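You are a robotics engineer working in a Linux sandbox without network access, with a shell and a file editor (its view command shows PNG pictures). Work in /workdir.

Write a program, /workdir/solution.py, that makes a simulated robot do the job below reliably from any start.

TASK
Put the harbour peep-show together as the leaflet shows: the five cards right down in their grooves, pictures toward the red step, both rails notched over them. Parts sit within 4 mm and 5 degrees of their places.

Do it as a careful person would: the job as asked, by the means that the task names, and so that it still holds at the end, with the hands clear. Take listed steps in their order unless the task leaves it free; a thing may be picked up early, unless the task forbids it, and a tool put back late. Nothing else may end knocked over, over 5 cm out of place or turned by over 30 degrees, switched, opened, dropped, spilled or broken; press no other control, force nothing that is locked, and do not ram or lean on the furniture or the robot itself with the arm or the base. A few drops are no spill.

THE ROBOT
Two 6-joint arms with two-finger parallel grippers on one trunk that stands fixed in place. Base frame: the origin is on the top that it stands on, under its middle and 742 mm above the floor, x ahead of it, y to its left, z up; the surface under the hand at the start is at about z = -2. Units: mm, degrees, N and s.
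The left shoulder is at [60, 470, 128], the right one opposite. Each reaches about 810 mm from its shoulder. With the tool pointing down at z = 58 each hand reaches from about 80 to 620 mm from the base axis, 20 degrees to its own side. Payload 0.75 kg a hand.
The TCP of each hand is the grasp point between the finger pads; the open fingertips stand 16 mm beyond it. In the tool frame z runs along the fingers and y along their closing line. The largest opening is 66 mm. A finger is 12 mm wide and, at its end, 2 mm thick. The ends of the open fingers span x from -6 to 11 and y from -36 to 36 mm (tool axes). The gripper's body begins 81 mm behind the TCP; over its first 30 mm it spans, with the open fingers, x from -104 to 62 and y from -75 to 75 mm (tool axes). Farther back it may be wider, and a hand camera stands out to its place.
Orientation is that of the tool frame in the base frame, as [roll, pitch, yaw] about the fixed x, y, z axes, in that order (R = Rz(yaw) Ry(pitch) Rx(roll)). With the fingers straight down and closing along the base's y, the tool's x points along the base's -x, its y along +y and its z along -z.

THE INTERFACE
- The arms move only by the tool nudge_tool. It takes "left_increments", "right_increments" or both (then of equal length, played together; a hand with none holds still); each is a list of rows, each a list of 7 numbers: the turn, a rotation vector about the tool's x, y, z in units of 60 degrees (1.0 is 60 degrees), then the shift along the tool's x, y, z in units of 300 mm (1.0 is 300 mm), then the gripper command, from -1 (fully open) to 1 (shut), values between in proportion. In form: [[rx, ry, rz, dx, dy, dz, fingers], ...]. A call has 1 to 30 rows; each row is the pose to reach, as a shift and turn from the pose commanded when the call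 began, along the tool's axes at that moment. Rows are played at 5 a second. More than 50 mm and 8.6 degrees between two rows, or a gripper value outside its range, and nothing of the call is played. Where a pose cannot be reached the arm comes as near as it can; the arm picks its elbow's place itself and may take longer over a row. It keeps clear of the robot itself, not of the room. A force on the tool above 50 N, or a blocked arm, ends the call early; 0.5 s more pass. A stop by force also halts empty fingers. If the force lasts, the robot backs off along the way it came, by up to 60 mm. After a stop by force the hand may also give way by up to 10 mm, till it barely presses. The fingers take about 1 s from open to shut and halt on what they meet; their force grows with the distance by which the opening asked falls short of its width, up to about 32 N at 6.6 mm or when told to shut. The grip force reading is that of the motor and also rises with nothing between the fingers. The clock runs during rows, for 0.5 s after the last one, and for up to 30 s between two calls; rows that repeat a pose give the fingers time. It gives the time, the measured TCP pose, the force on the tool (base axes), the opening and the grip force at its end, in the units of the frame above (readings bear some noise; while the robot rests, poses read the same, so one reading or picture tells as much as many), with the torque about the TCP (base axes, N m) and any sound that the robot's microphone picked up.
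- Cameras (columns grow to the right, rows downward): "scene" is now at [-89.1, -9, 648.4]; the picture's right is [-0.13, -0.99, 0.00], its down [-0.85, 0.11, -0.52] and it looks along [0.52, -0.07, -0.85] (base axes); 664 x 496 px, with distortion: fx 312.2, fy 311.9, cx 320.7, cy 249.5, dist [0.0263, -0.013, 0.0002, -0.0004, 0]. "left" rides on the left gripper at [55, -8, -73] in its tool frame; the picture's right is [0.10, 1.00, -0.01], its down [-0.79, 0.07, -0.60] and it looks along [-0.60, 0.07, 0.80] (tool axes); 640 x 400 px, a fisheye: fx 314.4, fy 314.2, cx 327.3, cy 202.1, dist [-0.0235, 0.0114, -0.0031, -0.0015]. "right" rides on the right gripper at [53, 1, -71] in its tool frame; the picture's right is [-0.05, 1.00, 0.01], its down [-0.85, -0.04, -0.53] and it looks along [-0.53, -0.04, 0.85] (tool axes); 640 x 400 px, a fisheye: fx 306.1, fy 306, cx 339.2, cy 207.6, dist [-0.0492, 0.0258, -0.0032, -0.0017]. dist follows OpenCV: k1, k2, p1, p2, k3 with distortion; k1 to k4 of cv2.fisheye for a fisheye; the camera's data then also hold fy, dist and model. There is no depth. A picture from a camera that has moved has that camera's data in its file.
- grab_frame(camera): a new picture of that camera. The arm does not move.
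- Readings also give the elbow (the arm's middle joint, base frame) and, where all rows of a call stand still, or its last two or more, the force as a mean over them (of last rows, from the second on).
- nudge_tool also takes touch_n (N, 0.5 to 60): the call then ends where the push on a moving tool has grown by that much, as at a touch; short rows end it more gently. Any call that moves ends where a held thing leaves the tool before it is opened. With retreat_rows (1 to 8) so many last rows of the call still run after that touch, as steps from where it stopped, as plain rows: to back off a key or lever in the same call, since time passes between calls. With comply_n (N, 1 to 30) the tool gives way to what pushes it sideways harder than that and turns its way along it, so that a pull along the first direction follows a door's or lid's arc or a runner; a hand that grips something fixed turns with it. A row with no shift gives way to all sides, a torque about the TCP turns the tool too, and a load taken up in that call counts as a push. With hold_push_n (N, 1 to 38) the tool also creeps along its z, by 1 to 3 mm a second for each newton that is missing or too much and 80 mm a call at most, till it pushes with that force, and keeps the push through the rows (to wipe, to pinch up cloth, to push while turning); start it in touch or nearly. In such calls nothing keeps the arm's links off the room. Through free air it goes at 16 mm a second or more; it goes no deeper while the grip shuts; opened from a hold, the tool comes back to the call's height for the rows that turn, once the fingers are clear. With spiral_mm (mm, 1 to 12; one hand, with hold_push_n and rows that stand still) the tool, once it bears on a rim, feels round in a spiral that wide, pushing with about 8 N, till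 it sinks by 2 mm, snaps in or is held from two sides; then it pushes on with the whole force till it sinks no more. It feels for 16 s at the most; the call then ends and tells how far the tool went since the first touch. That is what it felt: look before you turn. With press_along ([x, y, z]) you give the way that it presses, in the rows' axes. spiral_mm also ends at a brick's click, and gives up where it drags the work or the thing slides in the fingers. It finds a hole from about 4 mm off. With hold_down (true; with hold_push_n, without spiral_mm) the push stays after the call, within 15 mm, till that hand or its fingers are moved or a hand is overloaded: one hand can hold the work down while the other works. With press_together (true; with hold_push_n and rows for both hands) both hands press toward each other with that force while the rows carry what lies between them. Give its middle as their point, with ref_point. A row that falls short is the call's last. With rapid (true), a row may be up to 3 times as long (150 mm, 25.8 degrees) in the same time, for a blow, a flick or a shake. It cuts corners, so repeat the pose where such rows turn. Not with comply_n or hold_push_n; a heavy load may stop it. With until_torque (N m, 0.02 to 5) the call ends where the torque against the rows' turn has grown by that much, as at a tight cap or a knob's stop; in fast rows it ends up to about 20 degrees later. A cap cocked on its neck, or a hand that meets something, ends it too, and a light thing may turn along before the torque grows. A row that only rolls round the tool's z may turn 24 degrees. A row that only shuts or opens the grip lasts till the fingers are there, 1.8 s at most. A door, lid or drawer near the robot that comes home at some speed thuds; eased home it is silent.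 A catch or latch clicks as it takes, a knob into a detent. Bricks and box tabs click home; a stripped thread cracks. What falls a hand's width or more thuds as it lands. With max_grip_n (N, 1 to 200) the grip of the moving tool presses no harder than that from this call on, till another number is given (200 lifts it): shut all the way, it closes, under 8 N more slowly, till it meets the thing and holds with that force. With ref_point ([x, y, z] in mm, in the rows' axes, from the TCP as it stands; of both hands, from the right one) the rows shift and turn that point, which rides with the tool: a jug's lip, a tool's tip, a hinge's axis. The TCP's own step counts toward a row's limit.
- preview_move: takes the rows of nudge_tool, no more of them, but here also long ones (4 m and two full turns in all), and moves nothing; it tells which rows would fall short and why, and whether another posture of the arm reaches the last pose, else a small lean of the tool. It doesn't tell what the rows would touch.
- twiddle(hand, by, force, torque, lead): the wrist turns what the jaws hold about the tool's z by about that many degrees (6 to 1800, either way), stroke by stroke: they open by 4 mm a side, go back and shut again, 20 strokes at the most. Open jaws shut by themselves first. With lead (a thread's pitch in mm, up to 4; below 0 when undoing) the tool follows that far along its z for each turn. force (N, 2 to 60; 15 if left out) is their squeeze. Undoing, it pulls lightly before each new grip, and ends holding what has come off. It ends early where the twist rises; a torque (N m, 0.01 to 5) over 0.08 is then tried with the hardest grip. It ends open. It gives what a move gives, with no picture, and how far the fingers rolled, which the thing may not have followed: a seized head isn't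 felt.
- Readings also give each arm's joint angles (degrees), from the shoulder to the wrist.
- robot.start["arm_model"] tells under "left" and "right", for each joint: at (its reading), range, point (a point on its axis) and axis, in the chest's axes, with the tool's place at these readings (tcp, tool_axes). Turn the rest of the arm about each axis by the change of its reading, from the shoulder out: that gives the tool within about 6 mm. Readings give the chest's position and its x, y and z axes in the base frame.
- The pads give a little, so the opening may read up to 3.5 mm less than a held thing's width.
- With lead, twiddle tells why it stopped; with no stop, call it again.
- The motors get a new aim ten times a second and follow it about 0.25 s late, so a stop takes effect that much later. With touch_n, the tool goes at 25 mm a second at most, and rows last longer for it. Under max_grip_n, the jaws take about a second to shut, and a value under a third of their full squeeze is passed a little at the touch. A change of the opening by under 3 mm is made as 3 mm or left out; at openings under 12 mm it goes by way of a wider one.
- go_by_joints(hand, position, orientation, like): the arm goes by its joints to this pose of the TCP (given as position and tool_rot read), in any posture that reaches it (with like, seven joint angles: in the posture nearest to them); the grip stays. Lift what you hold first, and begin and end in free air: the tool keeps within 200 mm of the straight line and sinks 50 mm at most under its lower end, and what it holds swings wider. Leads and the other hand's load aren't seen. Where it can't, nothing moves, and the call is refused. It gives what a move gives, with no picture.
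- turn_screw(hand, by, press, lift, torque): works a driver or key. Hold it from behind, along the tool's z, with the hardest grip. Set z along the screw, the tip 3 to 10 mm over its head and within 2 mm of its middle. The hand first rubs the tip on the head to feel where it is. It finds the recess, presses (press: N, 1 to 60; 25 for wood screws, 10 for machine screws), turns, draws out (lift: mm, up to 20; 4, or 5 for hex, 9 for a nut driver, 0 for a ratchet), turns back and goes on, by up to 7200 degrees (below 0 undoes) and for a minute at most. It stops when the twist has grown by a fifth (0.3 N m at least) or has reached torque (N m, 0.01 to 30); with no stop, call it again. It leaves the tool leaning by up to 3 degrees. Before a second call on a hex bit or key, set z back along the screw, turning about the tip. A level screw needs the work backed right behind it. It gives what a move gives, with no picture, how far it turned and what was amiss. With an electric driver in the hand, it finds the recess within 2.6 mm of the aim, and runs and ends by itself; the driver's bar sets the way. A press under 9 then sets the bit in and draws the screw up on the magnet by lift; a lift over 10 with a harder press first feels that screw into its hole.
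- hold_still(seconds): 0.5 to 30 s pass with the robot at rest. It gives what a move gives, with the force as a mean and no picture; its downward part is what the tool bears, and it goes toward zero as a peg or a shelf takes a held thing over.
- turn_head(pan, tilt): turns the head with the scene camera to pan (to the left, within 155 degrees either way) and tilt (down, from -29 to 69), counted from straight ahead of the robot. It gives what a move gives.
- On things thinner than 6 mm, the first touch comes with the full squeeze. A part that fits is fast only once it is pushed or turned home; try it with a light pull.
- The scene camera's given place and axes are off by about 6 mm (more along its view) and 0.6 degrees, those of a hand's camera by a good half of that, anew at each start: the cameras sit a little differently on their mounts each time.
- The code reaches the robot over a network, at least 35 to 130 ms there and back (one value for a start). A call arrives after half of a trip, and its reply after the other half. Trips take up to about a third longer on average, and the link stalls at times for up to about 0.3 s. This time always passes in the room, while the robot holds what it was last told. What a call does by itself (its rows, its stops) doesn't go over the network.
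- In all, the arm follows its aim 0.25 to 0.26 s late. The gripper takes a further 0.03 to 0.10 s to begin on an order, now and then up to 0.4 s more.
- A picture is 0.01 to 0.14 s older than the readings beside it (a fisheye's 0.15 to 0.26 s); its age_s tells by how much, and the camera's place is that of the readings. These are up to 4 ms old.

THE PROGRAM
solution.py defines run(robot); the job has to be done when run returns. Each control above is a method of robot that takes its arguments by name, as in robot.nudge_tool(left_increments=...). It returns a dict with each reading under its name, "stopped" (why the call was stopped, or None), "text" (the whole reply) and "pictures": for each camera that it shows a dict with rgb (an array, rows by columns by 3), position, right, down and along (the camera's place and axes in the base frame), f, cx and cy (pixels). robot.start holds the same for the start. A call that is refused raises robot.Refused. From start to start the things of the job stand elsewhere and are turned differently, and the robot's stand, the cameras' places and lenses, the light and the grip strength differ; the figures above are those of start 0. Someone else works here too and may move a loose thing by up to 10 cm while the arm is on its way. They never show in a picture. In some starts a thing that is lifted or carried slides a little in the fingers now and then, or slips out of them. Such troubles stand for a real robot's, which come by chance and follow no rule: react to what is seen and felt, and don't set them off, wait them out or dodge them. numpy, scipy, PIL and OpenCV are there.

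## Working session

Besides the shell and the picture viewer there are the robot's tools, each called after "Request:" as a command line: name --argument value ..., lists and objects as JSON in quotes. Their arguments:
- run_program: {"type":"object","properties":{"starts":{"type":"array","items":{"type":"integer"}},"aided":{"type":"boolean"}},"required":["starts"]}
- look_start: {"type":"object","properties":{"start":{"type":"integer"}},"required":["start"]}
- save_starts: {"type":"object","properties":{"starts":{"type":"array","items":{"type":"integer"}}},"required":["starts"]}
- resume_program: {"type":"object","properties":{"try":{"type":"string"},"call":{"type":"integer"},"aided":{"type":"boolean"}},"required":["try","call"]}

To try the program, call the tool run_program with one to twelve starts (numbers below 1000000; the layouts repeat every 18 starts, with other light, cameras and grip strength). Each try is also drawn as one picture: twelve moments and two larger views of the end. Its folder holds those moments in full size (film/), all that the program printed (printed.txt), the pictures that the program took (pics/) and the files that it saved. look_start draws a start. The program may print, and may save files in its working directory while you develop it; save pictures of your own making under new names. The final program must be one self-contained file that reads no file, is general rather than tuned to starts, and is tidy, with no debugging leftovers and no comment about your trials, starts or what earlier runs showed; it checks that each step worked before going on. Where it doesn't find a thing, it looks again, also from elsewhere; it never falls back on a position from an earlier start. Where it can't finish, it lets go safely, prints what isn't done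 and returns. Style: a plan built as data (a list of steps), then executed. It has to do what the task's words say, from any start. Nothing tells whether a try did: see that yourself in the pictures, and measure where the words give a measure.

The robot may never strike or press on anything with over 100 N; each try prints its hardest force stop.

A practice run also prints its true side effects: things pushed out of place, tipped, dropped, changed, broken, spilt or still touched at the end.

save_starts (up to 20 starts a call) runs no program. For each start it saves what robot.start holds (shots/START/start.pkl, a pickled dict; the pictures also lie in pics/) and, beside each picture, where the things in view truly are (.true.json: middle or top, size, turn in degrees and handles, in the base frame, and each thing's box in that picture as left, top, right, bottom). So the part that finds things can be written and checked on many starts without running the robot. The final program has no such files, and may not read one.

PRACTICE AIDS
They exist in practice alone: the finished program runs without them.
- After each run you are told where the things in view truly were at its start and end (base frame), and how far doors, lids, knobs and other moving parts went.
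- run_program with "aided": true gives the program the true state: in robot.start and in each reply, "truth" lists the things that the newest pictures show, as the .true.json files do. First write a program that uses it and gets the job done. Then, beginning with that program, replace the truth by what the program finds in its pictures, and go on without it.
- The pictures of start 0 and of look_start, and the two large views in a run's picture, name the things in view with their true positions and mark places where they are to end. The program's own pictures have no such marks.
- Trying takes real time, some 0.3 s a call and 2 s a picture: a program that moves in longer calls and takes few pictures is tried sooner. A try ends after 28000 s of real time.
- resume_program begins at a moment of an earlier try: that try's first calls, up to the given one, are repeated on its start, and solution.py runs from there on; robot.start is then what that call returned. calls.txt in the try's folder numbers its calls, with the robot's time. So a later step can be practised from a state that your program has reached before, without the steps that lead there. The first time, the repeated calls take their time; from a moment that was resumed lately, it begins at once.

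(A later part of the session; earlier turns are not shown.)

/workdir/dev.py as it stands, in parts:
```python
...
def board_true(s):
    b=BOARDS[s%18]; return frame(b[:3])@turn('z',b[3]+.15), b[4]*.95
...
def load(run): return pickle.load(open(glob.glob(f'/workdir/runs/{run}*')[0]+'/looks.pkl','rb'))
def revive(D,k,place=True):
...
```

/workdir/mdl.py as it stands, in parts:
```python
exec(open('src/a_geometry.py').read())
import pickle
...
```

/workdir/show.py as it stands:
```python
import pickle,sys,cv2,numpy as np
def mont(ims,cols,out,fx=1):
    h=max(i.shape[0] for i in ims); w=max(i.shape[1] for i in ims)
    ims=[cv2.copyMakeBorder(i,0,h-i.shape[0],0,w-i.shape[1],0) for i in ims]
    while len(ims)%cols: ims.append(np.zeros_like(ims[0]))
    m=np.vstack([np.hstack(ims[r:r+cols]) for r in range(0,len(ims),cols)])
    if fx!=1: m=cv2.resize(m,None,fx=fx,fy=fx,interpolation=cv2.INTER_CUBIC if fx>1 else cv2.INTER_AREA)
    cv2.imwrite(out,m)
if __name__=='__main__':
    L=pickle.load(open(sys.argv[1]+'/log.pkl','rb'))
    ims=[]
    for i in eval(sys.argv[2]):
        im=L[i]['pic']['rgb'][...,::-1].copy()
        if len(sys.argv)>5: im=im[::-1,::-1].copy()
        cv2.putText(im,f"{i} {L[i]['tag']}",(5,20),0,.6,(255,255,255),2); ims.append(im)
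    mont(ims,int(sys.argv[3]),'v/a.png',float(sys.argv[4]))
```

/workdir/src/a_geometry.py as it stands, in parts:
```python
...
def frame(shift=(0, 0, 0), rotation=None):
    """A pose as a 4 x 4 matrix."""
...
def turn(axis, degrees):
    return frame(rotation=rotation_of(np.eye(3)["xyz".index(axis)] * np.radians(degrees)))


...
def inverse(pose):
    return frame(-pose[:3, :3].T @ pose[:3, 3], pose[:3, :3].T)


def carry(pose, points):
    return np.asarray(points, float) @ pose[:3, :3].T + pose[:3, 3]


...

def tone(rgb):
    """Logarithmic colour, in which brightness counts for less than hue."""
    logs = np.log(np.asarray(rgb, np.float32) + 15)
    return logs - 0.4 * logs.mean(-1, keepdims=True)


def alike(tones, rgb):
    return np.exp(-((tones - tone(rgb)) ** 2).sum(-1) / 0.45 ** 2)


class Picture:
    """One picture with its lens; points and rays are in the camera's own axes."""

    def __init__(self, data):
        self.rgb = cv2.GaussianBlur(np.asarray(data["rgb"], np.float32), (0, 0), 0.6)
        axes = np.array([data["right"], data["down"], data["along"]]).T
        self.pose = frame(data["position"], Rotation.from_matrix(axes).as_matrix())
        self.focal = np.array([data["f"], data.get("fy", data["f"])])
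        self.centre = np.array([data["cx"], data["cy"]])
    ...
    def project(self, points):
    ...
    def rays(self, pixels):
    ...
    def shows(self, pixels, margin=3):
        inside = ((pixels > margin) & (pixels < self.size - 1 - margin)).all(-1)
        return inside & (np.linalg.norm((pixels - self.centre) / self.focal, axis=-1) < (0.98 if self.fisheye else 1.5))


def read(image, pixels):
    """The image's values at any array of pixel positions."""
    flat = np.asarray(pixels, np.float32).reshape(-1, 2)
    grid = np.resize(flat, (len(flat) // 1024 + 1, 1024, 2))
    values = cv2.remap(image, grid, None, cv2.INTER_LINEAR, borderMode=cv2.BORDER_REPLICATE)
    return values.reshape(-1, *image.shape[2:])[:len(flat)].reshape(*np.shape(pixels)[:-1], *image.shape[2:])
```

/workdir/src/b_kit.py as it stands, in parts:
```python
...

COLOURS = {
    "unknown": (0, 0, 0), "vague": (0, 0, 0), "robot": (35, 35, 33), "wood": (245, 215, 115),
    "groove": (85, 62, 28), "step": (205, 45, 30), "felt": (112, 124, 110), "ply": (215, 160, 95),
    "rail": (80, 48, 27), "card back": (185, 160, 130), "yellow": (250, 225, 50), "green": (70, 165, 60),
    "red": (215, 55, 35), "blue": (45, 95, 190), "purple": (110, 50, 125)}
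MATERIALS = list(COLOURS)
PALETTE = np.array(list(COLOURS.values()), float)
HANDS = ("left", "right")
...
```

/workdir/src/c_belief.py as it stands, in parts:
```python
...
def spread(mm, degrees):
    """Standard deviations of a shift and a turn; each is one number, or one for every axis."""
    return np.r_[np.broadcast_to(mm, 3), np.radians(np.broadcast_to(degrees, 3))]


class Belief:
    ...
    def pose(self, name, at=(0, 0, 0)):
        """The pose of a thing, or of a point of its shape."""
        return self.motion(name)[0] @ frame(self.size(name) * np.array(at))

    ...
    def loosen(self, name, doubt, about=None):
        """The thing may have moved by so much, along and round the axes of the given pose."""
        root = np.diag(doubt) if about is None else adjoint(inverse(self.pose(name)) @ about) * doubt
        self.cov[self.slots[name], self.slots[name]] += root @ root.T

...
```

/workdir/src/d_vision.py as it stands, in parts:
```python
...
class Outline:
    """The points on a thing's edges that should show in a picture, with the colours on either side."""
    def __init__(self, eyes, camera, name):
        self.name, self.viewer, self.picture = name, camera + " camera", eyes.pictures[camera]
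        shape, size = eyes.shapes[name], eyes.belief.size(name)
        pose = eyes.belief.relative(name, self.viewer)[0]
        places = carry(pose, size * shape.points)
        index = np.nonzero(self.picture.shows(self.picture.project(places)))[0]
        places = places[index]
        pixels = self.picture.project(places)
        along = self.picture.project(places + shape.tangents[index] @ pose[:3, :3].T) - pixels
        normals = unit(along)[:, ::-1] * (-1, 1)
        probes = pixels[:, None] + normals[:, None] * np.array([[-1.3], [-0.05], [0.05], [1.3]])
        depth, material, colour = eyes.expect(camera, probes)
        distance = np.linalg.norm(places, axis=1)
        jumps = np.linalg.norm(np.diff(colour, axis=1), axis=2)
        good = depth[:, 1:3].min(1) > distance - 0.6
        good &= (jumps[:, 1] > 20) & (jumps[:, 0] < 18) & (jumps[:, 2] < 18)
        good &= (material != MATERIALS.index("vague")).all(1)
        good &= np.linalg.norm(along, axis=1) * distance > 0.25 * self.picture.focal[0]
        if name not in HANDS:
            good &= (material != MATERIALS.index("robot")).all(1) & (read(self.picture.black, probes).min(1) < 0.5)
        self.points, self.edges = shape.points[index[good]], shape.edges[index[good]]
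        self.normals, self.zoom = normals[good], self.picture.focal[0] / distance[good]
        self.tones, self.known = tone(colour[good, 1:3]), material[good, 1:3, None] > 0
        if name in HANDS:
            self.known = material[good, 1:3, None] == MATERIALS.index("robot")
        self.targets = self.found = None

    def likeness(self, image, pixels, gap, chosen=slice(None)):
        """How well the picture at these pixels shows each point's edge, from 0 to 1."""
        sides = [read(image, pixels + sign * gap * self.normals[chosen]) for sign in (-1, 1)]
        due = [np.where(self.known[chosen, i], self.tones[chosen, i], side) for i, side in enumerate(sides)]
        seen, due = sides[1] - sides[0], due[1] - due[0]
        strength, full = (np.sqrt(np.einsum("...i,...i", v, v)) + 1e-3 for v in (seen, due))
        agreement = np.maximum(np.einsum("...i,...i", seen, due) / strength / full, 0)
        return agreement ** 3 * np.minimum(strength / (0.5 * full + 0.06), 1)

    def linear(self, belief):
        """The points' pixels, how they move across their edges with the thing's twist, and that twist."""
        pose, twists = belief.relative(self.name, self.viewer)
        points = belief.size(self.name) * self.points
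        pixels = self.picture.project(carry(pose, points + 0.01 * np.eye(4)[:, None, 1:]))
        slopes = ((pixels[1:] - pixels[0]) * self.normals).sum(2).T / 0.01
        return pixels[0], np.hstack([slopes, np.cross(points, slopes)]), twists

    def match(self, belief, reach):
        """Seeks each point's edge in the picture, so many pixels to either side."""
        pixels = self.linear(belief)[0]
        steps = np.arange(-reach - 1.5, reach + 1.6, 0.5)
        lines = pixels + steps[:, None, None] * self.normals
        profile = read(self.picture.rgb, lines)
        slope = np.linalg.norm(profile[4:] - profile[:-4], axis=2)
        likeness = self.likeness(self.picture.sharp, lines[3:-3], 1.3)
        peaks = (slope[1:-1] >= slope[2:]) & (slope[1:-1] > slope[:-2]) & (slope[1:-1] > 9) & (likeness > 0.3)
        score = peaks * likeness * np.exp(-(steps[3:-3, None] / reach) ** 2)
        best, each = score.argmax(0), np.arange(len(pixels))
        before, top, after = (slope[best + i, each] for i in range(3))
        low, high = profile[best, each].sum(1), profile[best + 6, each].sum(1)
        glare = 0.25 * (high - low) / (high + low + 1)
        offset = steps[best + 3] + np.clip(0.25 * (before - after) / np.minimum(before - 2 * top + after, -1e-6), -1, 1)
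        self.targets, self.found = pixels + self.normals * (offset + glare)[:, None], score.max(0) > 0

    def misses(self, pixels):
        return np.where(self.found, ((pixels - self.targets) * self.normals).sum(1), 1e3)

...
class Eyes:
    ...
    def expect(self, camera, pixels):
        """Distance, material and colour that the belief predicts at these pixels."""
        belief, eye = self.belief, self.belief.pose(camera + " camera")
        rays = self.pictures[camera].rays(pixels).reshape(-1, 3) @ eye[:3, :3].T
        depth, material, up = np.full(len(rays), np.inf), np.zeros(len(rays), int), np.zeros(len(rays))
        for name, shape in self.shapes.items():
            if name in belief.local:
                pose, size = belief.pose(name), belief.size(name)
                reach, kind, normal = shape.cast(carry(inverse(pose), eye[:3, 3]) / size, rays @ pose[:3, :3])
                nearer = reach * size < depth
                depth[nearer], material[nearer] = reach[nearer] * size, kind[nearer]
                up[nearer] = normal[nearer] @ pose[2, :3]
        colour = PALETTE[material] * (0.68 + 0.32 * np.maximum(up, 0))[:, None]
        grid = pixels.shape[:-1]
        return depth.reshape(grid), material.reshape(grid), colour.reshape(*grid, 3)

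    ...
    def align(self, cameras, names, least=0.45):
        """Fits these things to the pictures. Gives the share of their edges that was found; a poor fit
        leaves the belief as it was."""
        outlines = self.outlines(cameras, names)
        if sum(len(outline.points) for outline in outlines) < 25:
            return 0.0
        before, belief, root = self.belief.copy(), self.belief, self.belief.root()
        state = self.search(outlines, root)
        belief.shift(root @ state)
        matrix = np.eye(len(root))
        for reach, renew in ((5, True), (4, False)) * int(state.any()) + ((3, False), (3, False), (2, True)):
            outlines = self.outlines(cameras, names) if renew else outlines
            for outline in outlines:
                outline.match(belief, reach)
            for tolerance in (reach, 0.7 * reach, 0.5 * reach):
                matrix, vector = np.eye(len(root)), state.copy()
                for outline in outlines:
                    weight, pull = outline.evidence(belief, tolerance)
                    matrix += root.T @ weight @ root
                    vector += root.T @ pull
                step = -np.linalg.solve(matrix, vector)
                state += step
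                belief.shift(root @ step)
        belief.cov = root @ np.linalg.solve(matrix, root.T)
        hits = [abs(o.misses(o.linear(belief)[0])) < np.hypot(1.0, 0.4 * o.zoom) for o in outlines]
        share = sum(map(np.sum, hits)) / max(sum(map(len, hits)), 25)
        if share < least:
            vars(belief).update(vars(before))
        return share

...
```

View /workdir/v/a.png

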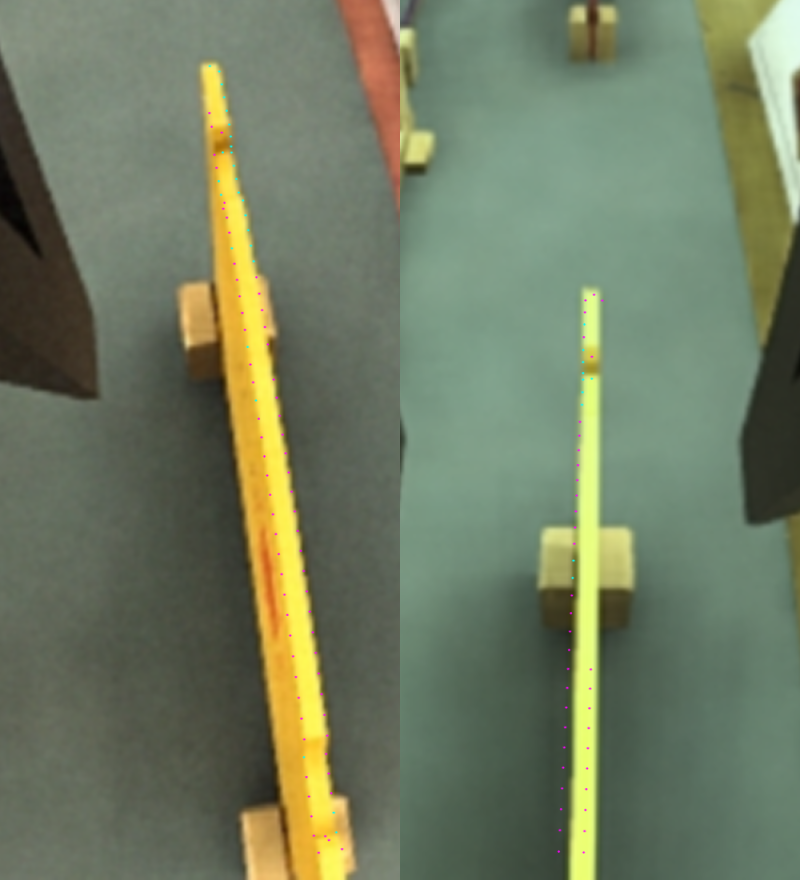

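```bash
cd /workdir && cat > t6.py <<'E'
from dev import *
for r,n in (('008_start3','yellow'),('008_start5','yellow')):
    D=load(r); E=revive(D,2)
    p=E.pictures['right']; o=Outline(E,'right',n); o.match(E.belief,4); uv=o.linear(E.belief)[0]
    for i in range(0,len(uv),8): print(o.points[i],uv[i].round(),o.misses(uv)[i].round(1),o.tones[i].ravel(),o.zoom[i].round(1))
    uv=np.array([[320,200.],[330,100],[100,100]]); print(p.project(p.rays(uv))-uv)
E
python3 t6.py
```

```text
[ -1.6  -58.58 106.  ] [269.  13.] 1000.0 [3.32 3.23 1.99 3.55 3.45 2.14] 2.1
[ -1.6   55.57 106.  ] [299. 221.] 1000.0 [3.32 3.23 1.99 3.55 3.45 2.14] 1.8
[  1.6   52.57 106.  ] [293. 217.] -2.6 [3.55 3.45 2.14 2.9  2.99 2.88] 1.8
[ -1.6  -28.75 112.  ] [277.  75.] 1000.0 [3.32 3.23 1.99 3.55 3.45 2.14] 2.2
[ -1.6   -4.54 112.  ] [284. 125.] 1000.0 [3.32 3.23 1.99 3.55 3.45 2.14] 2.2
[ -1.6   19.67 112.  ] [291. 170.] 3.9 [3.32 3.23 1.99 3.55 3.45 2.14] 2.0
[ -1.6   43.89 112.  ] [297. 210.] 1000.0 [3.32 3.23 1.99 3.55 3.45 2.14] 1.9
[  1.6 -22.7 112. ] [272.  89.] 1000.0 [3.55 3.45 2.14 2.9  2.99 2.88] 2.2
[  1.6    1.51 112.  ] [279. 138.] 1000.0 [3.55 3.45 2.14 2.9  2.99 2.88] 2.1
[  1.6   25.73 112.  ] [286. 182.] 1000.0 [3.55 3.45 2.14 3.45 3.32 2.75] 2.0
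[  0.  -58.9 106. ] [265.  13.] 1000.0 [3.55 3.45 2.14 3.32 3.23 1.99] 2.1
[  1.6   60.52 112.  ] [296. 234.] -2.7 [3.55 3.45 2.14 2.9  2.99 2.88] 1.8
[[0. 0.]
 [0. 0.]
 [0. 0.]]
[ -1.6   52.57 106.  ] [309. 149.] -1.6 [2.9  2.99 2.88 3.55 3.45 2.14] 1.8
[ -1.6  -16.65 112.  ] [313.  36.] 1000.0 [2.9  2.99 2.88 3.55 3.45 2.14] 2.3
[ -1.6    7.57 112.  ] [311.  84.] 1000.0 [3.23 3.11 2.56 3.55 3.45 2.14] 2.2
[ -1.6   31.78 112.  ] [310. 125.] 1000.0 [2.9  2.99 2.88 3.55 3.45 2.14] 2.0
[ -1.6   60.52 112.  ] [309. 166.] -1.9 [2.9  2.99 2.88 3.55 3.45 2.14] 1.8
[  1.6  67.  112. ] [304. 174.] 1000.0 [3.55 3.45 2.14 2.9  2.99 2.88] 1.7
[[ 0.  0.]
 [-0.  0.]
 [ 0.  0.]]
```

```bash
cd /workdir && cat > ev.py <<'E'
# share at the fitted pose against share at wrong poses
from dev import *
from collections import defaultdict
S=defaultdict(list); t=time.time()
for r in ('007','008_start2','008_start3','008_start4','008_start5','008_start7','008_start8'):
    D=load(r); lines=open(glob.glob(f'runs/{r}*')[0]+'/log.txt').read().split('\n')
    for i,l in enumerate(lines):
        if l.startswith(' LOOK') and lines[i+1].startswith('   al') and ' mv' in lines[i-1] and "'pace': 8, 'free'" not in lines[i-1]:
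            k=int(l.split()[1]); n=lines[i+1][6:].split(' 0.')[0].split(' 1.')[0]
            if k<2 or (k%2 and r!='007'): continue
            E=revive(D,k); cs=list(E.pictures); held=E.belief.parent[n] in HANDS
            for c in cs: S['stage',c=='scene'].append((E.q[c],0))
            E.belief.loosen(n,spread(1 if held or len(cs)==1 else 2.5,1)); q=E.align(cs,[n],0)
            E.belief.local[n]=E.belief.local[n]@frame((-11,9,10)); E.belief.loosen(n,spread(1,1)); w=E.align(cs,[n],0)
            S[n[-6:],'held' if held else 'pick' if len(cs)==1 else 'set'].append((q,w))
for k in sorted(S,key=str):
    v=np.array(S[k]); print(k,len(v),'true min/med',v[:,0].min().round(2),np.median(v[:,0]).round(2),'false med/max',np.median(v[:,1]).round(2),v[:,1].max().round(2))
print(time.time()-t)
E
python3 - <<'E'
s=open('src/a_geometry.py').read()
a=s.index('def tone('); b=s.index('class Picture')
s=s[:a]+'''def tone(rgb):
    """Logarithmic colour: brightness, then two measures of hue."""
    mix = np.float32([[0.4, 0.71, 0.41], [0.55, -0.71, 0.41], [0.25, 0, -0.82]])
    return np.log(np.asarray(rgb, np.float32) + 22) @ mix


def alike(tones, rgb):
    return np.exp(-(((tones - tone(rgb)) / (0.6, 0.22, 0.3)) ** 2).sum(-1))


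'''+s[b:]
open('src/a_geometry.py','w').write(s)
s=open('src/b_kit.py').read()
a=s.index('COLOURS = {'); b=s.index('MATERIALS =')
s=s[:a]+'''COLOURS = {
    "unknown": (0, 0, 0), "vague": (0, 0, 0), "robot": (52, 50, 44), "wood": (228, 194, 105),
    "groove": (85, 62, 28), "step": (195, 48, 38), "felt": (97, 107, 92), "ply": (200, 150, 85),
    "rail": (76, 49, 27), "card back": (185, 160, 125), "yellow": (230, 195, 50), "green": (66, 135, 54),
    "red": (205, 54, 36), "blue": (48, 96, 175), "purple": (112, 56, 115)}
'''+s[b:]
open('src/b_kit.py','w').write(s)
s=open('src/d_vision.py').read()
s=s.replace("(0.68 + 0.32 * np.maximum(up, 0))","(0.62 + 0.38 * np.maximum(up, 0))")
s=s.replace('''        good = depth[:, 1:3].min(1) > distance - 0.6
        good &= (jumps[:, 1] > 20) & (jumps[:, 0] < 18) & (jumps[:, 2] < 18)
''','''        crease, (near, far) = material[:, 0] == material[:, 3], np.sort(depth[:, 1:3], 1).T
        plain = (jumps[:, [0, 2]] < 18) | (~crease & (far > near + 5))[:, None] & (depth[:, 1:3] == near[:, None])
        good = (far > distance - 0.6) & (jumps[:, 1] > 20) & plain.all(1)
''')
s=s.replace('''tone(colour[good, 1:3]), material[good, 1:3, None] > 0''','''tone(colour[good, ::3]), material[good, ::3, None] > 0
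        self.leeway, self.worth = np.where(crease[good], 0, 0.5), np.where(crease[good], 0.3, 1)''')
s=s.replace("material[good, 1:3, None] ==","material[good, ::3, None] ==")
s=s.replace('''        seen, due = sides[1] - sides[0], due[1] - due[0]
''','''        seen, due = sides[1] - sides[0], due[1] - due[0]
        due[..., 0] += np.clip(2 * seen[..., 0] - due[..., 0], -self.leeway[chosen], self.leeway[chosen])
''')
s=s.replace("lines[3:-3], 1.3)","lines[3:-3], 1.6)")
s=s.replace('''        hits = [abs(o.misses(o.linear(belief)[0])) < np.hypot(1.0, 0.4 * o.zoom) for o in outlines]
        share = sum(map(np.sum, hits)) / max(sum(map(len, hits)), 25)
''','''        hits = sum(o.worth @ (abs(o.misses(o.linear(belief)[0])) < np.hypot(1.0, 0.4 * o.zoom)) for o in outlines)
        share = hits / max(sum(outline.worth.sum() for outline in outlines), 20)
''')
open('src/d_vision.py','w').write(s)
E
python3 ev.py
```

```text
('blue', 'held') 10 true min/med 0.86 0.91 false med/max 0.61 0.91
('blue', 'pick') 5 true min/med 0.89 0.96 false med/max 0.5 0.55
('blue', 'set') 3 true min/med 0.86 0.93 false med/max 0.56 0.62
('d rail', 'held') 6 true min/med 0.77 0.88 false med/max 0.3 0.42
('d rail', 'pick') 3 true min/med 0.91 0.92 false med/max 0.45 0.63
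('d rail', 'set') 3 true min/med 0.73 0.8 false med/max 0.23 0.36
('green', 'held') 10 true min/med 0.8 0.84 false med/max 0.43 0.47
('green', 'pick') 5 true min/med 0.69 0.99 false med/max 0.07 0.41
('green', 'set') 3 true min/med 0.79 0.83 false med/max 0.71 0.78
('purple', 'held') 7 true min/med 0.87 0.94 false med/max 0.45 0.49
('purple', 'pick') 4 true min/med 0.7 0.87 false med/max 0.11 0.41
('purple', 'set') 2 true min/med 0.88 0.9 false med/max 0.26 0.29
('red', 'held') 9 true min/med 0.81 0.91 false med/max 0.4 0.51
('red', 'pick') 5 true min/med 0.88 1.0 false med/max 0.66 0.93
('red', 'set') 2 true min/med 0.8 0.81 false med/max 0.27 0.31
('stage', False) 185 true min/med 0.76 0.86 false med/max 0.0 0.0
('stage', True) 76 true min/med 0.78 0.83 false med/max 0.0 0.0
('t rail', 'held') 5 true min/med 0.82 0.84 false med/max 0.3 0.35
('t rail', 'pick') 3 true min/med 0.96 1.0 false med/max 0.01 0.02
('t rail', 'set') 3 true min/med 0.8 0.83 false med/max 0.19 0.39
('yellow', 'held') 11 true min/med 0.9 0.94 false med/max 0.54 0.6
('yellow', 'pick') 8 true min/med 0.49 0.95 false med/max 0.35 0.89
('yellow', 'set') 2 true min/med 0.73 0.74 false med/max 0.43 0.45
73.14225363731384
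```

```bash
cd /workdir && cat > t8.py <<'E'
from dev import *
L3=pickle.load(open('runs/003_start0/log.pkl','rb')); TB,s=board_true(0)
def rect(p,T,TB,cell=1.):
    S=TB@frame((305,0,118))@turn('y',28)
    Z,Y=np.meshgrid(np.arange(180,-170,-cell),np.arange(310,-310,-cell),indexing='ij'); P=carry(inverse(T)@S,np.stack([0*Y,Y,Z],-1)); uv=p.project(P)
    return (read(p.rgb,uv)*p.shows(uv)[...,None])[...,::-1].astype(np.uint8)
ims=[rect(Picture(L3[i]['pic']),Picture(L3[i]['pic']).pose,TB) for i in (1,3)]
for r in ('007','008_start2','008_start3','008_start4','008_start5','008_start7','008_start8'):
    E=revive(load(r),1); ims.append(rect(E.pictures['scene'],E.belief.pose('scene camera'),E.belief.pose('board')))
mont(ims,3,'v/a.png')
E
python3 t8.py
```

```text
(no output)
```

View /workdir/v/a.png

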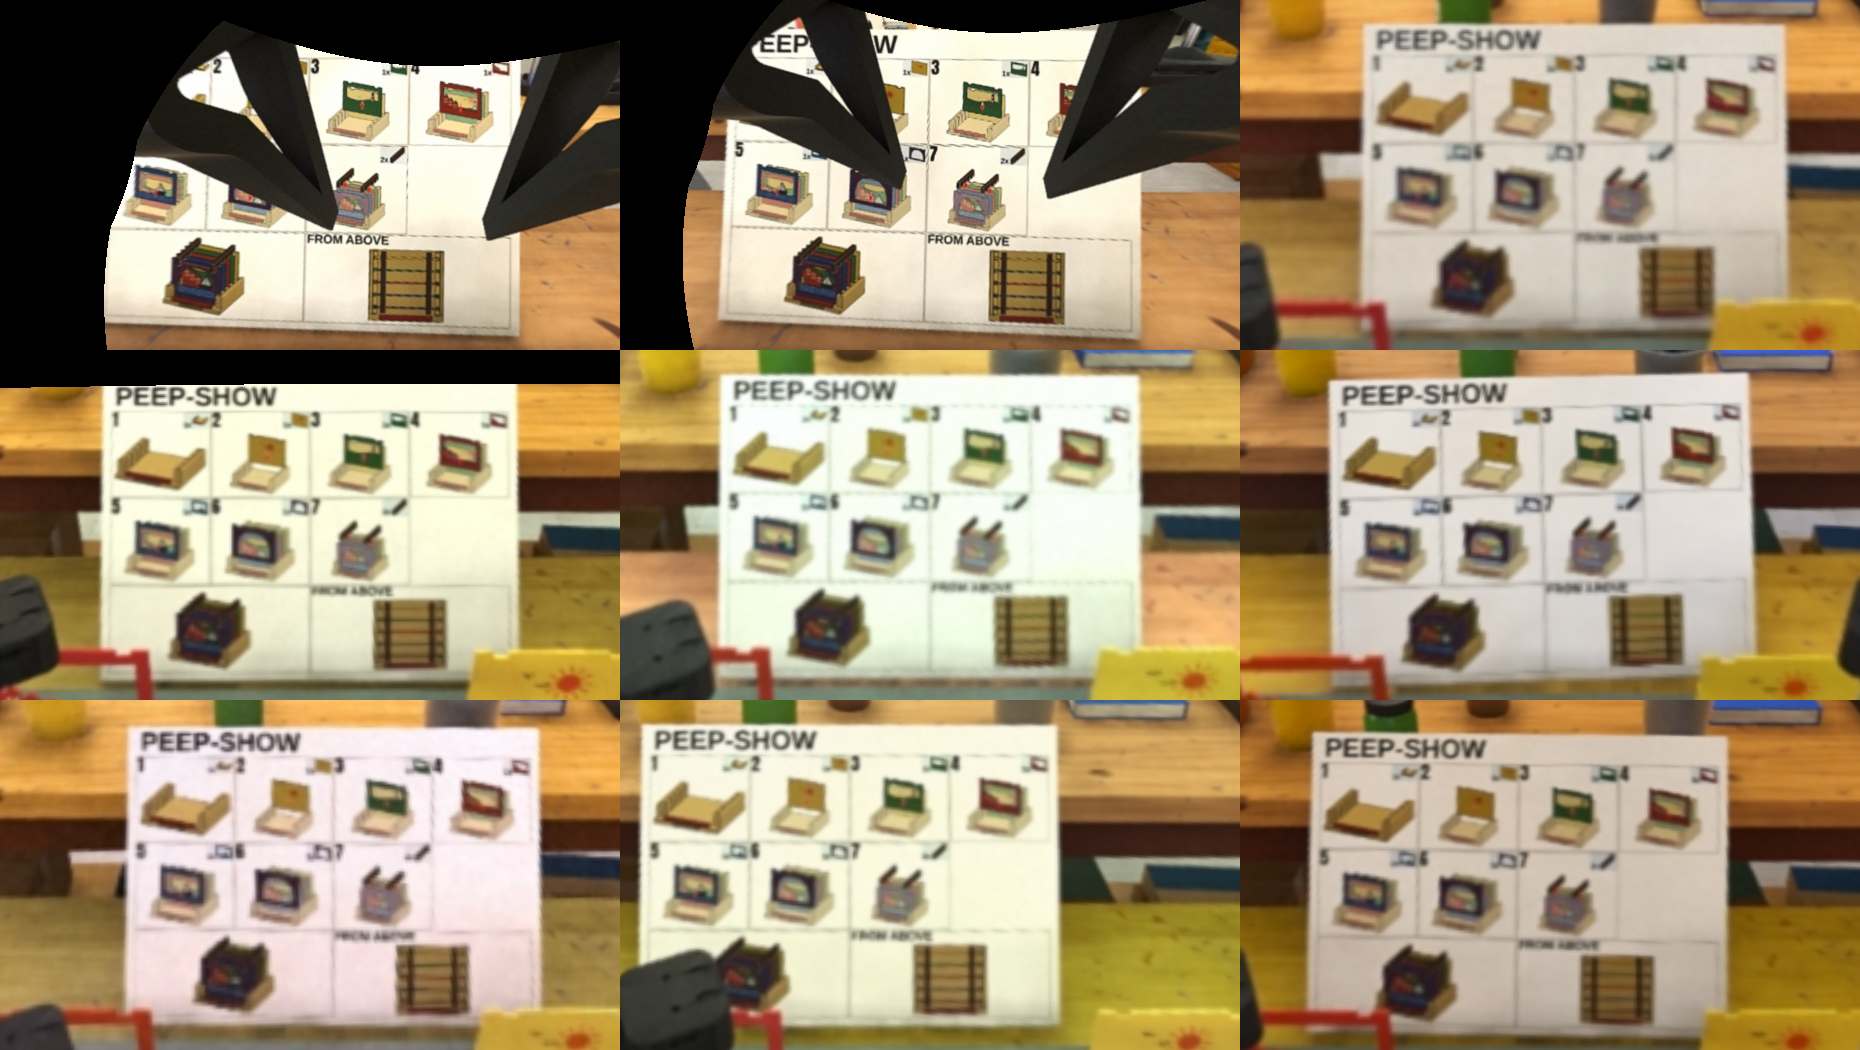

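```bash
cd /workdir && ls && wc -l src/*.py && cat build.sh && cat src/a_geometry.py src/b_kit.py
```

```text
base.py
boards.pkl
build.sh
dev.py
e1.py
e2.py
e3.py
e4.py
ev.py
f1.py
f2.py
f3.py
g1.py
geo.py
k1.py
k2.py
k3.py
k4.py
kin.py
lf.py
mdl.py
mont.py
params.pkl
params3.pkl
pics
poses.pkl
poses2.pkl
poses3.pkl
runs
shots
show.py
solution.py
src
start0
t1.py
t2.py
t3.py
t4.py
t5.py
t6.py
t7.py
t8.py
v
vw.py
  199 src/a_geometry.py
   79 src/b_kit.py
  163 src/c_belief.py
  213 src/d_vision.py
  112 src/e_rig.py
  161 src/g_job.py
   54 src/z_debug.py
  981 total
#!/bin/bash
cd /workdir
python3 - "$1" <<'P'
import glob,sys
fs=sorted(glob.glob('src/[a-y]_*.py' if sys.argv[1]=='final' else 'src/[a-z]_*.py'))
open('solution.py','w').write('\n\n\n'.join(open(f).read().strip('\n') for f in fs)+'\n')
P
python3 -c "import solution" && wc -l solution.py
import copy

import cv2
import numpy as np
from scipy.optimize import linear_sum_assignment
from scipy.spatial import ConvexHull
from scipy.spatial.transform import Rotation


# ---------------------------------------------------------------- poses

def frame(shift=(0, 0, 0), rotation=None):
    """A pose as a 4 x 4 matrix."""
    pose = np.eye(4)
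    pose[:3, 3] = shift
    if rotation is not None:
        pose[:3, :3] = rotation
    return pose


def rotation_of(vector):
    return cv2.Rodrigues(np.asarray(vector, float))[0]


def vector_of(pose):
    return Rotation.from_matrix(pose[:3, :3]).as_rotvec()


def turn(axis, degrees):
    return frame(rotation=rotation_of(np.eye(3)["xyz".index(axis)] * np.radians(degrees)))


def scaled(pose, size):
    return frame(size * pose[:3, 3], pose[:3, :3])


def inverse(pose):
    return frame(-pose[:3, :3].T @ pose[:3, 3], pose[:3, :3].T)


def carry(pose, points):
    return np.asarray(points, float) @ pose[:3, :3].T + pose[:3, 3]


def between(a, b, share):
    turned = rotation_of(share * vector_of(inverse(a) @ b))
    return frame(a[:3, 3] + share * (b[:3, 3] - a[:3, 3]), a[:3, :3] @ turned)


def apart(a, b):
    """Millimetres and degrees between two poses."""
    step = inverse(a) @ b
    return np.linalg.norm(step[:3, 3]), np.degrees(np.linalg.norm(vector_of(step)))


def adjoint(pose):
    """Takes a small shift and turn in the pose's own axes to the axes that it is given in."""
    rotation = pose[:3, :3]
    return np.block([[rotation, np.cross(pose[:3, 3], rotation.T).T], [np.zeros((3, 3)), rotation]])


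def unit(vectors):
    return vectors / (np.linalg.norm(vectors, axis=-1, keepdims=True) + 1e-9)


# ---------------------------------------------------------------- solids

def box(x, y, z):
    return [(a, b, c) for a in x for b in y for c in z]


def bevelled(x, y, z, dx=0.0, dy=0.0, dz=3.0):
    """A box whose end at z[1] is narrowed by chamfers."""
    shoulder = z[1] - np.copysign(dz, z[1] - z[0])
    x, y = sorted(x), sorted(y)
    return box(x, y, (z[0], shoulder)) + box((x[0] + dx, x[1] - dx), (y[0] + dy, y[1] - dy), z[1:])


class Shape:
    """Convex solids, each with a material, and points spread along their edges."""

    def __init__(self, solids, spacing=3.0, back=None):
        self.back = back
        self.materials = np.array([MATERIALS.index(material) for _, material in solids])
        self.corners = np.vstack([corners for corners, _ in solids])
        self.centres = np.array([np.mean(corners, 0) for corners, _ in solids])
        self.radii = np.array([np.linalg.norm(c - np.mean(c, 0), axis=1).max() for c, _ in solids])
        self.planes, points, tangents, owners = [], [], [], []
        for (corners, _), material in zip(solids, self.materials):
            corners = np.unique(np.array(corners, float), axis=0)
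            planes = np.unique(ConvexHull(corners).equations.round(6), axis=0)
            self.planes.append(planes)
            on = (abs(corners @ planes[:, :3].T + planes[:, 3]) < 1e-2).astype(int)
            for i, j in zip(*np.nonzero(np.triu(on @ on.T >= 2, 1))):
                edge = corners[j] - corners[i]
                count = int(np.clip(np.linalg.norm(edge) // spacing, 1, 50))
                points.append(corners[i] + edge * (np.arange(count)[:, None] + 0.5) / count)
                tangents.append(np.tile(unit(edge), (count, 1)))
                owners.append(np.full(count, material))
        real = np.hstack(owners) != MATERIALS.index("vague")
        self.edges = np.repeat(np.arange(len(points)), [len(p) for p in points])[real]
        self.points, self.tangents = np.vstack(points)[real], np.vstack(tangents)[real]
        scatter = np.random.default_rng(0).uniform(self.corners.min(0), self.corners.max(0), (800, 3))
        self.filling = scatter[self.distance(scatter) < 0]

    def distance(self, points):
        """Roughly how far the points lie outside."""
        return np.min([(points @ planes[:, :3].T + planes[:, 3]).max(-1) for planes in self.planes], 0)

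    def cast(self, eye, rays):
        """Distance, material and normal of what each ray meets first."""
        depth = np.full(len(rays), np.inf)
        material = np.zeros(len(rays), int)
        normal = np.zeros((len(rays), 3))
        sights = self.centres - eye
        passes = (sights @ rays.T) ** 2 > ((sights ** 2).sum(1) - self.radii ** 2)[:, None]
        for index in np.nonzero(passes.any(1))[0]:
            planes, near = self.planes[index], np.nonzero(passes[index])[0]
            slope = planes[:, :3] @ rays[near].T + 1e-12
            reach = -(planes[:, :3] @ eye + planes[:, 3])[:, None] / slope
            entries = np.where(slope < 0, reach, -np.inf)
            entry, leave = entries.max(0), np.where(slope > 0, reach, np.inf).min(0)
            hit = (entry < leave) & (entry > 0) & (entry < depth[near])
            depth[near[hit]], material[near[hit]] = entry[hit], self.materials[index]
            normal[near[hit]] = planes[entries[:, hit].argmax(0), :3]
        if self.back:
            material[(normal[:, 0] > 0.9) & (material != MATERIALS.index("vague"))] = MATERIALS.index(self.back)
        return depth, material, normal


# ---------------------------------------------------------------- pictures

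def tone(rgb):
    """Logarithmic colour: brightness, then two measures of hue."""
    mix = np.float32([[0.4, 0.71, 0.41], [0.55, -0.71, 0.41], [0.25, 0, -0.82]])
    return np.log(np.asarray(rgb, np.float32) + 22) @ mix


def alike(tones, rgb):
    return np.exp(-(((tones - tone(rgb)) / (0.6, 0.22, 0.3)) ** 2).sum(-1))


class Picture:
    """One picture with its lens; points and rays are in the camera's own axes."""

    def __init__(self, data):
        self.rgb = cv2.GaussianBlur(np.asarray(data["rgb"], np.float32), (0, 0), 0.6)
        axes = np.array([data["right"], data["down"], data["along"]]).T
        self.pose = frame(data["position"], Rotation.from_matrix(axes).as_matrix())
        self.focal = np.array([data["f"], data.get("fy", data["f"])])
        self.centre = np.array([data["cx"], data["cy"]])
        self.dist = np.r_[data.get("dist", ()), np.zeros(5)]
        self.fisheye = data.get("model") == "fisheye"
        self.size = np.array(self.rgb.shape[1::-1])
        self.sharp = tone(self.rgb)
        self.soft = tone(cv2.GaussianBlur(self.rgb, (0, 0), 1.8))
        smooth = cv2.GaussianBlur(self.rgb, (0, 0), 1.0)
        high, low = smooth.max(2), smooth.min(2)
        black = ((high < 62) & (high - low < 0.22 * high + 3)).astype(np.uint8)
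        self.black = cv2.morphologyEx(black, cv2.MORPH_OPEN, np.ones((5, 5))).astype(np.float32)

    def project(self, points):
        x, y, z = np.moveaxis(points, -1, 0)
        k = self.dist
        if self.fisheye:
            radius = np.hypot(x, y) + 1e-9
            angle = np.minimum(np.arctan2(radius, z), 1.5)
            gain = angle * np.polyval([k[3], k[2], k[1], k[0], 1], angle ** 2) / radius
            u, v = x * gain, y * gain
        else:
            z = np.maximum(z, 0.55 * np.hypot(x, y) + 1e-9)
            x, y = x / z, y / z
            r2 = x * x + y * y
            gain = np.polyval([k[4], k[1], k[0], 1], r2)
            u = x * gain + 2 * k[2] * x * y + k[3] * (r2 + 2 * x * x)
            v = y * gain + k[2] * (r2 + 2 * y * y) + 2 * k[3] * x * y
        return np.stack([u, v], -1) * self.focal + self.centre

    def rays(self, pixels):
        aim = (np.asarray(pixels, float) - self.centre) / self.focal
        flat = aim.copy()
        for _ in range(6):
            radius = np.linalg.norm(flat, axis=-1, keepdims=True) + 1e-9
            angle = radius if self.fisheye else np.arctan(radius)
            rays = np.concatenate([flat * np.sin(angle) / radius, np.cos(angle)], -1)
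            flat += aim - (self.project(rays) - self.centre) / self.focal
        return rays

    def shows(self, pixels, margin=3):
        inside = ((pixels > margin) & (pixels < self.size - 1 - margin)).all(-1)
        return inside & (np.linalg.norm((pixels - self.centre) / self.focal, axis=-1) < (0.98 if self.fisheye else 1.5))


def read(image, pixels):
    """The image's values at any array of pixel positions."""
    flat = np.asarray(pixels, np.float32).reshape(-1, 2)
    grid = np.resize(flat, (len(flat) // 1024 + 1, 1024, 2))
    values = cv2.remap(image, grid, None, cv2.INTER_LINEAR, borderMode=cv2.BORDER_REPLICATE)
    return values.reshape(-1, *image.shape[2:])[:len(flat)].reshape(*np.shape(pixels)[:-1], *image.shape[2:])
# ---------------------------------------------------------------- the kit
# Proportions of the kit; its true size is measured. Stage and board: x away from the red step, z up
# from the board's top. Cards and rails: x through the part, y along it, z up from its lower edge.

COLOURS = {
    "unknown": (0, 0, 0), "vague": (0, 0, 0), "robot": (52, 50, 44), "wood": (228, 194, 105),
    "groove": (85, 62, 28), "step": (195, 48, 38), "felt": (97, 107, 92), "ply": (200, 150, 85),
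    "rail": (76, 49, 27), "card back": (185, 160, 125), "yellow": (230, 195, 50), "green": (66, 135, 54),
    "red": (205, 54, 36), "blue": (48, 96, 175), "purple": (112, 56, 115)}
MATERIALS = list(COLOURS)
PALETTE = np.array(list(COLOURS.values()), float)

HANDS = ("left", "right")
CARDS = ("blue", "green", "purple", "red", "yellow")
RAILS = ("first rail", "second rail")

BOARD_X, BOARD_Y, BOARD_DEPTH = (-98.7, 221.3), (-340.2, 341.2), 14.0
HOLDERS = ((161.4, -215.1), (51.2, -205.5), (161.6, 226.8), (61.2, 201.3), (-39.3, 216.4))
PITCH = 28.0
GROOVES = 6.0 + PITCH * np.arange(2, -3, -1)
FLOOR, WALL_TOP = 11.9, 46.6
CARD_TOP, CARD_BAR, NOTCH_FLOOR, NOTCH_Y = 112.0, 96.0, 106.0, 52.1
RAIL_TOP, RAIL_TEETH = 26.8, 9.6
SCENERY = {"blue": (20, 72), "green": (42, 85), "purple": (8, CARD_BAR), "red": (18, 70)}


def stage_shape():
    solids = [(box((-80.3, 80), (-85.4, 85.4), (0, FLOOR)), "wood"),
              (box((-78.7, -68), (-60, 60), (FLOOR, 18.2)), "step")]
    cuts = np.sort(np.r_[GROOVES - 1.9, GROOVES + 1.9, GROOVES[2] - 72.2, GROOVES[2] + 72.2])
    for side in (-1, 1):
        teeth = (side * 66, side * 76)
        solids.append((bevelled(cuts[[0, -1]], (side * 76, side * 85.4), (FLOOR, WALL_TOP), dy=2.1, dz=2.7), "wood"))
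        solids += [(bevelled(x, teeth, (FLOOR, WALL_TOP), dx=2.1, dz=3.7), "wood") for x in cuts.reshape(-1, 2)]
        solids += [(box(x, (side * 66.2, side * 76), (14, 43)), "groove") for x in cuts[1:-1].reshape(-1, 2)]
    return Shape(solids)


def board_shape():
    solids = [(box(BOARD_X, BOARD_Y, (-1, 0)), "felt"), (box(BOARD_X, BOARD_Y, (-BOARD_DEPTH, -1)), "ply")]
    for a in (-1, 1):
        for b in (-1, 1):
            solids.append((box((a * 81.6, a * 91), (b * 49.4, b * 73), (0, 6.3)), "wood"))
            solids.append((box((a * 44.5, a * 68.1), (b * 86.6, b * 96), (0, 6.3)), "wood"))
            solids += [(bevelled((x + a * 2.2, x + a * 12), (y + b * 59.2, y + b * 77.4), (0, 23.6), dx=0.8, dz=2.1),
                        "wood") for x, y in HOLDERS]
    return Shape(solids)


def card_shape(colour):
    thick, wide = (-1.6, 1.6), (-75.1, 75.1)
    sill, scenery = SCENERY.get(colour, (CARD_BAR, CARD_BAR))
    solids = [(box(thick, wide, (0, sill)), colour), (box(thick, wide, (CARD_BAR, NOTCH_FLOOR)), colour),
              (box(thick, (-45.4, 45.4), (NOTCH_FLOOR, CARD_TOP)), colour)]
    solids += [(box(thick, (side * 58.9, side * 75.1), (NOTCH_FLOOR, CARD_TOP)), colour) for side in (-1, 1)]
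    if scenery > sill:
        solids += [(box(thick, (side * 62.3, side * 75.1), (sill, CARD_BAR)), colour) for side in (-1, 1)]
        solids.append((box((-1.5, 1.5), (-62.3, 62.3), (sill, scenery)), "vague"))
    return Shape(solids, back="card back")


def rail_shape():
    notches = GROOVES - GROOVES[2]
    cuts = np.sort(np.r_[notches - 2, notches + 2, -70, 70])
    teeth = [(bevelled((-6, 6), y, (RAIL_TEETH, 0), dy=2.2, dz=4.5), "rail") for y in cuts.reshape(-1, 2)]
    return Shape(teeth + [(box((-6, 6), (-70, 70), (RAIL_TEETH, RAIL_TOP)), "rail")], spacing=2.0)


def hand_shape(opening):
    """The fingers' ends at this opening, and roughly the rest of the gripper; in tool axes and true size."""
    end = np.array(box((-0.6, 9.3), (-0.3, 1.2), (16,)) + box((-14.2, 18), (3.2, 17.4), (-25,)))
    root = np.array(box((-16, 22), (1, 26), (-22,)) + box((-30, 30), (0, 42), (-81,)))
    solids = [((corners + (0, opening / 2, 0)) * (1, side, 1), material)
              for side in (-1, 1) for corners, material in ((end, "robot"), (root, "vague"))]
    return Shape(solids + [(box((-40, 40), (-75, 75), (-115, -81)), "vague")], spacing=2.0)


SHAPES = {"board": board_shape(), "stage": stage_shape(), **{card: card_shape(card) for card in CARDS},
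          **dict.fromkeys(RAILS, rail_shape())}
```

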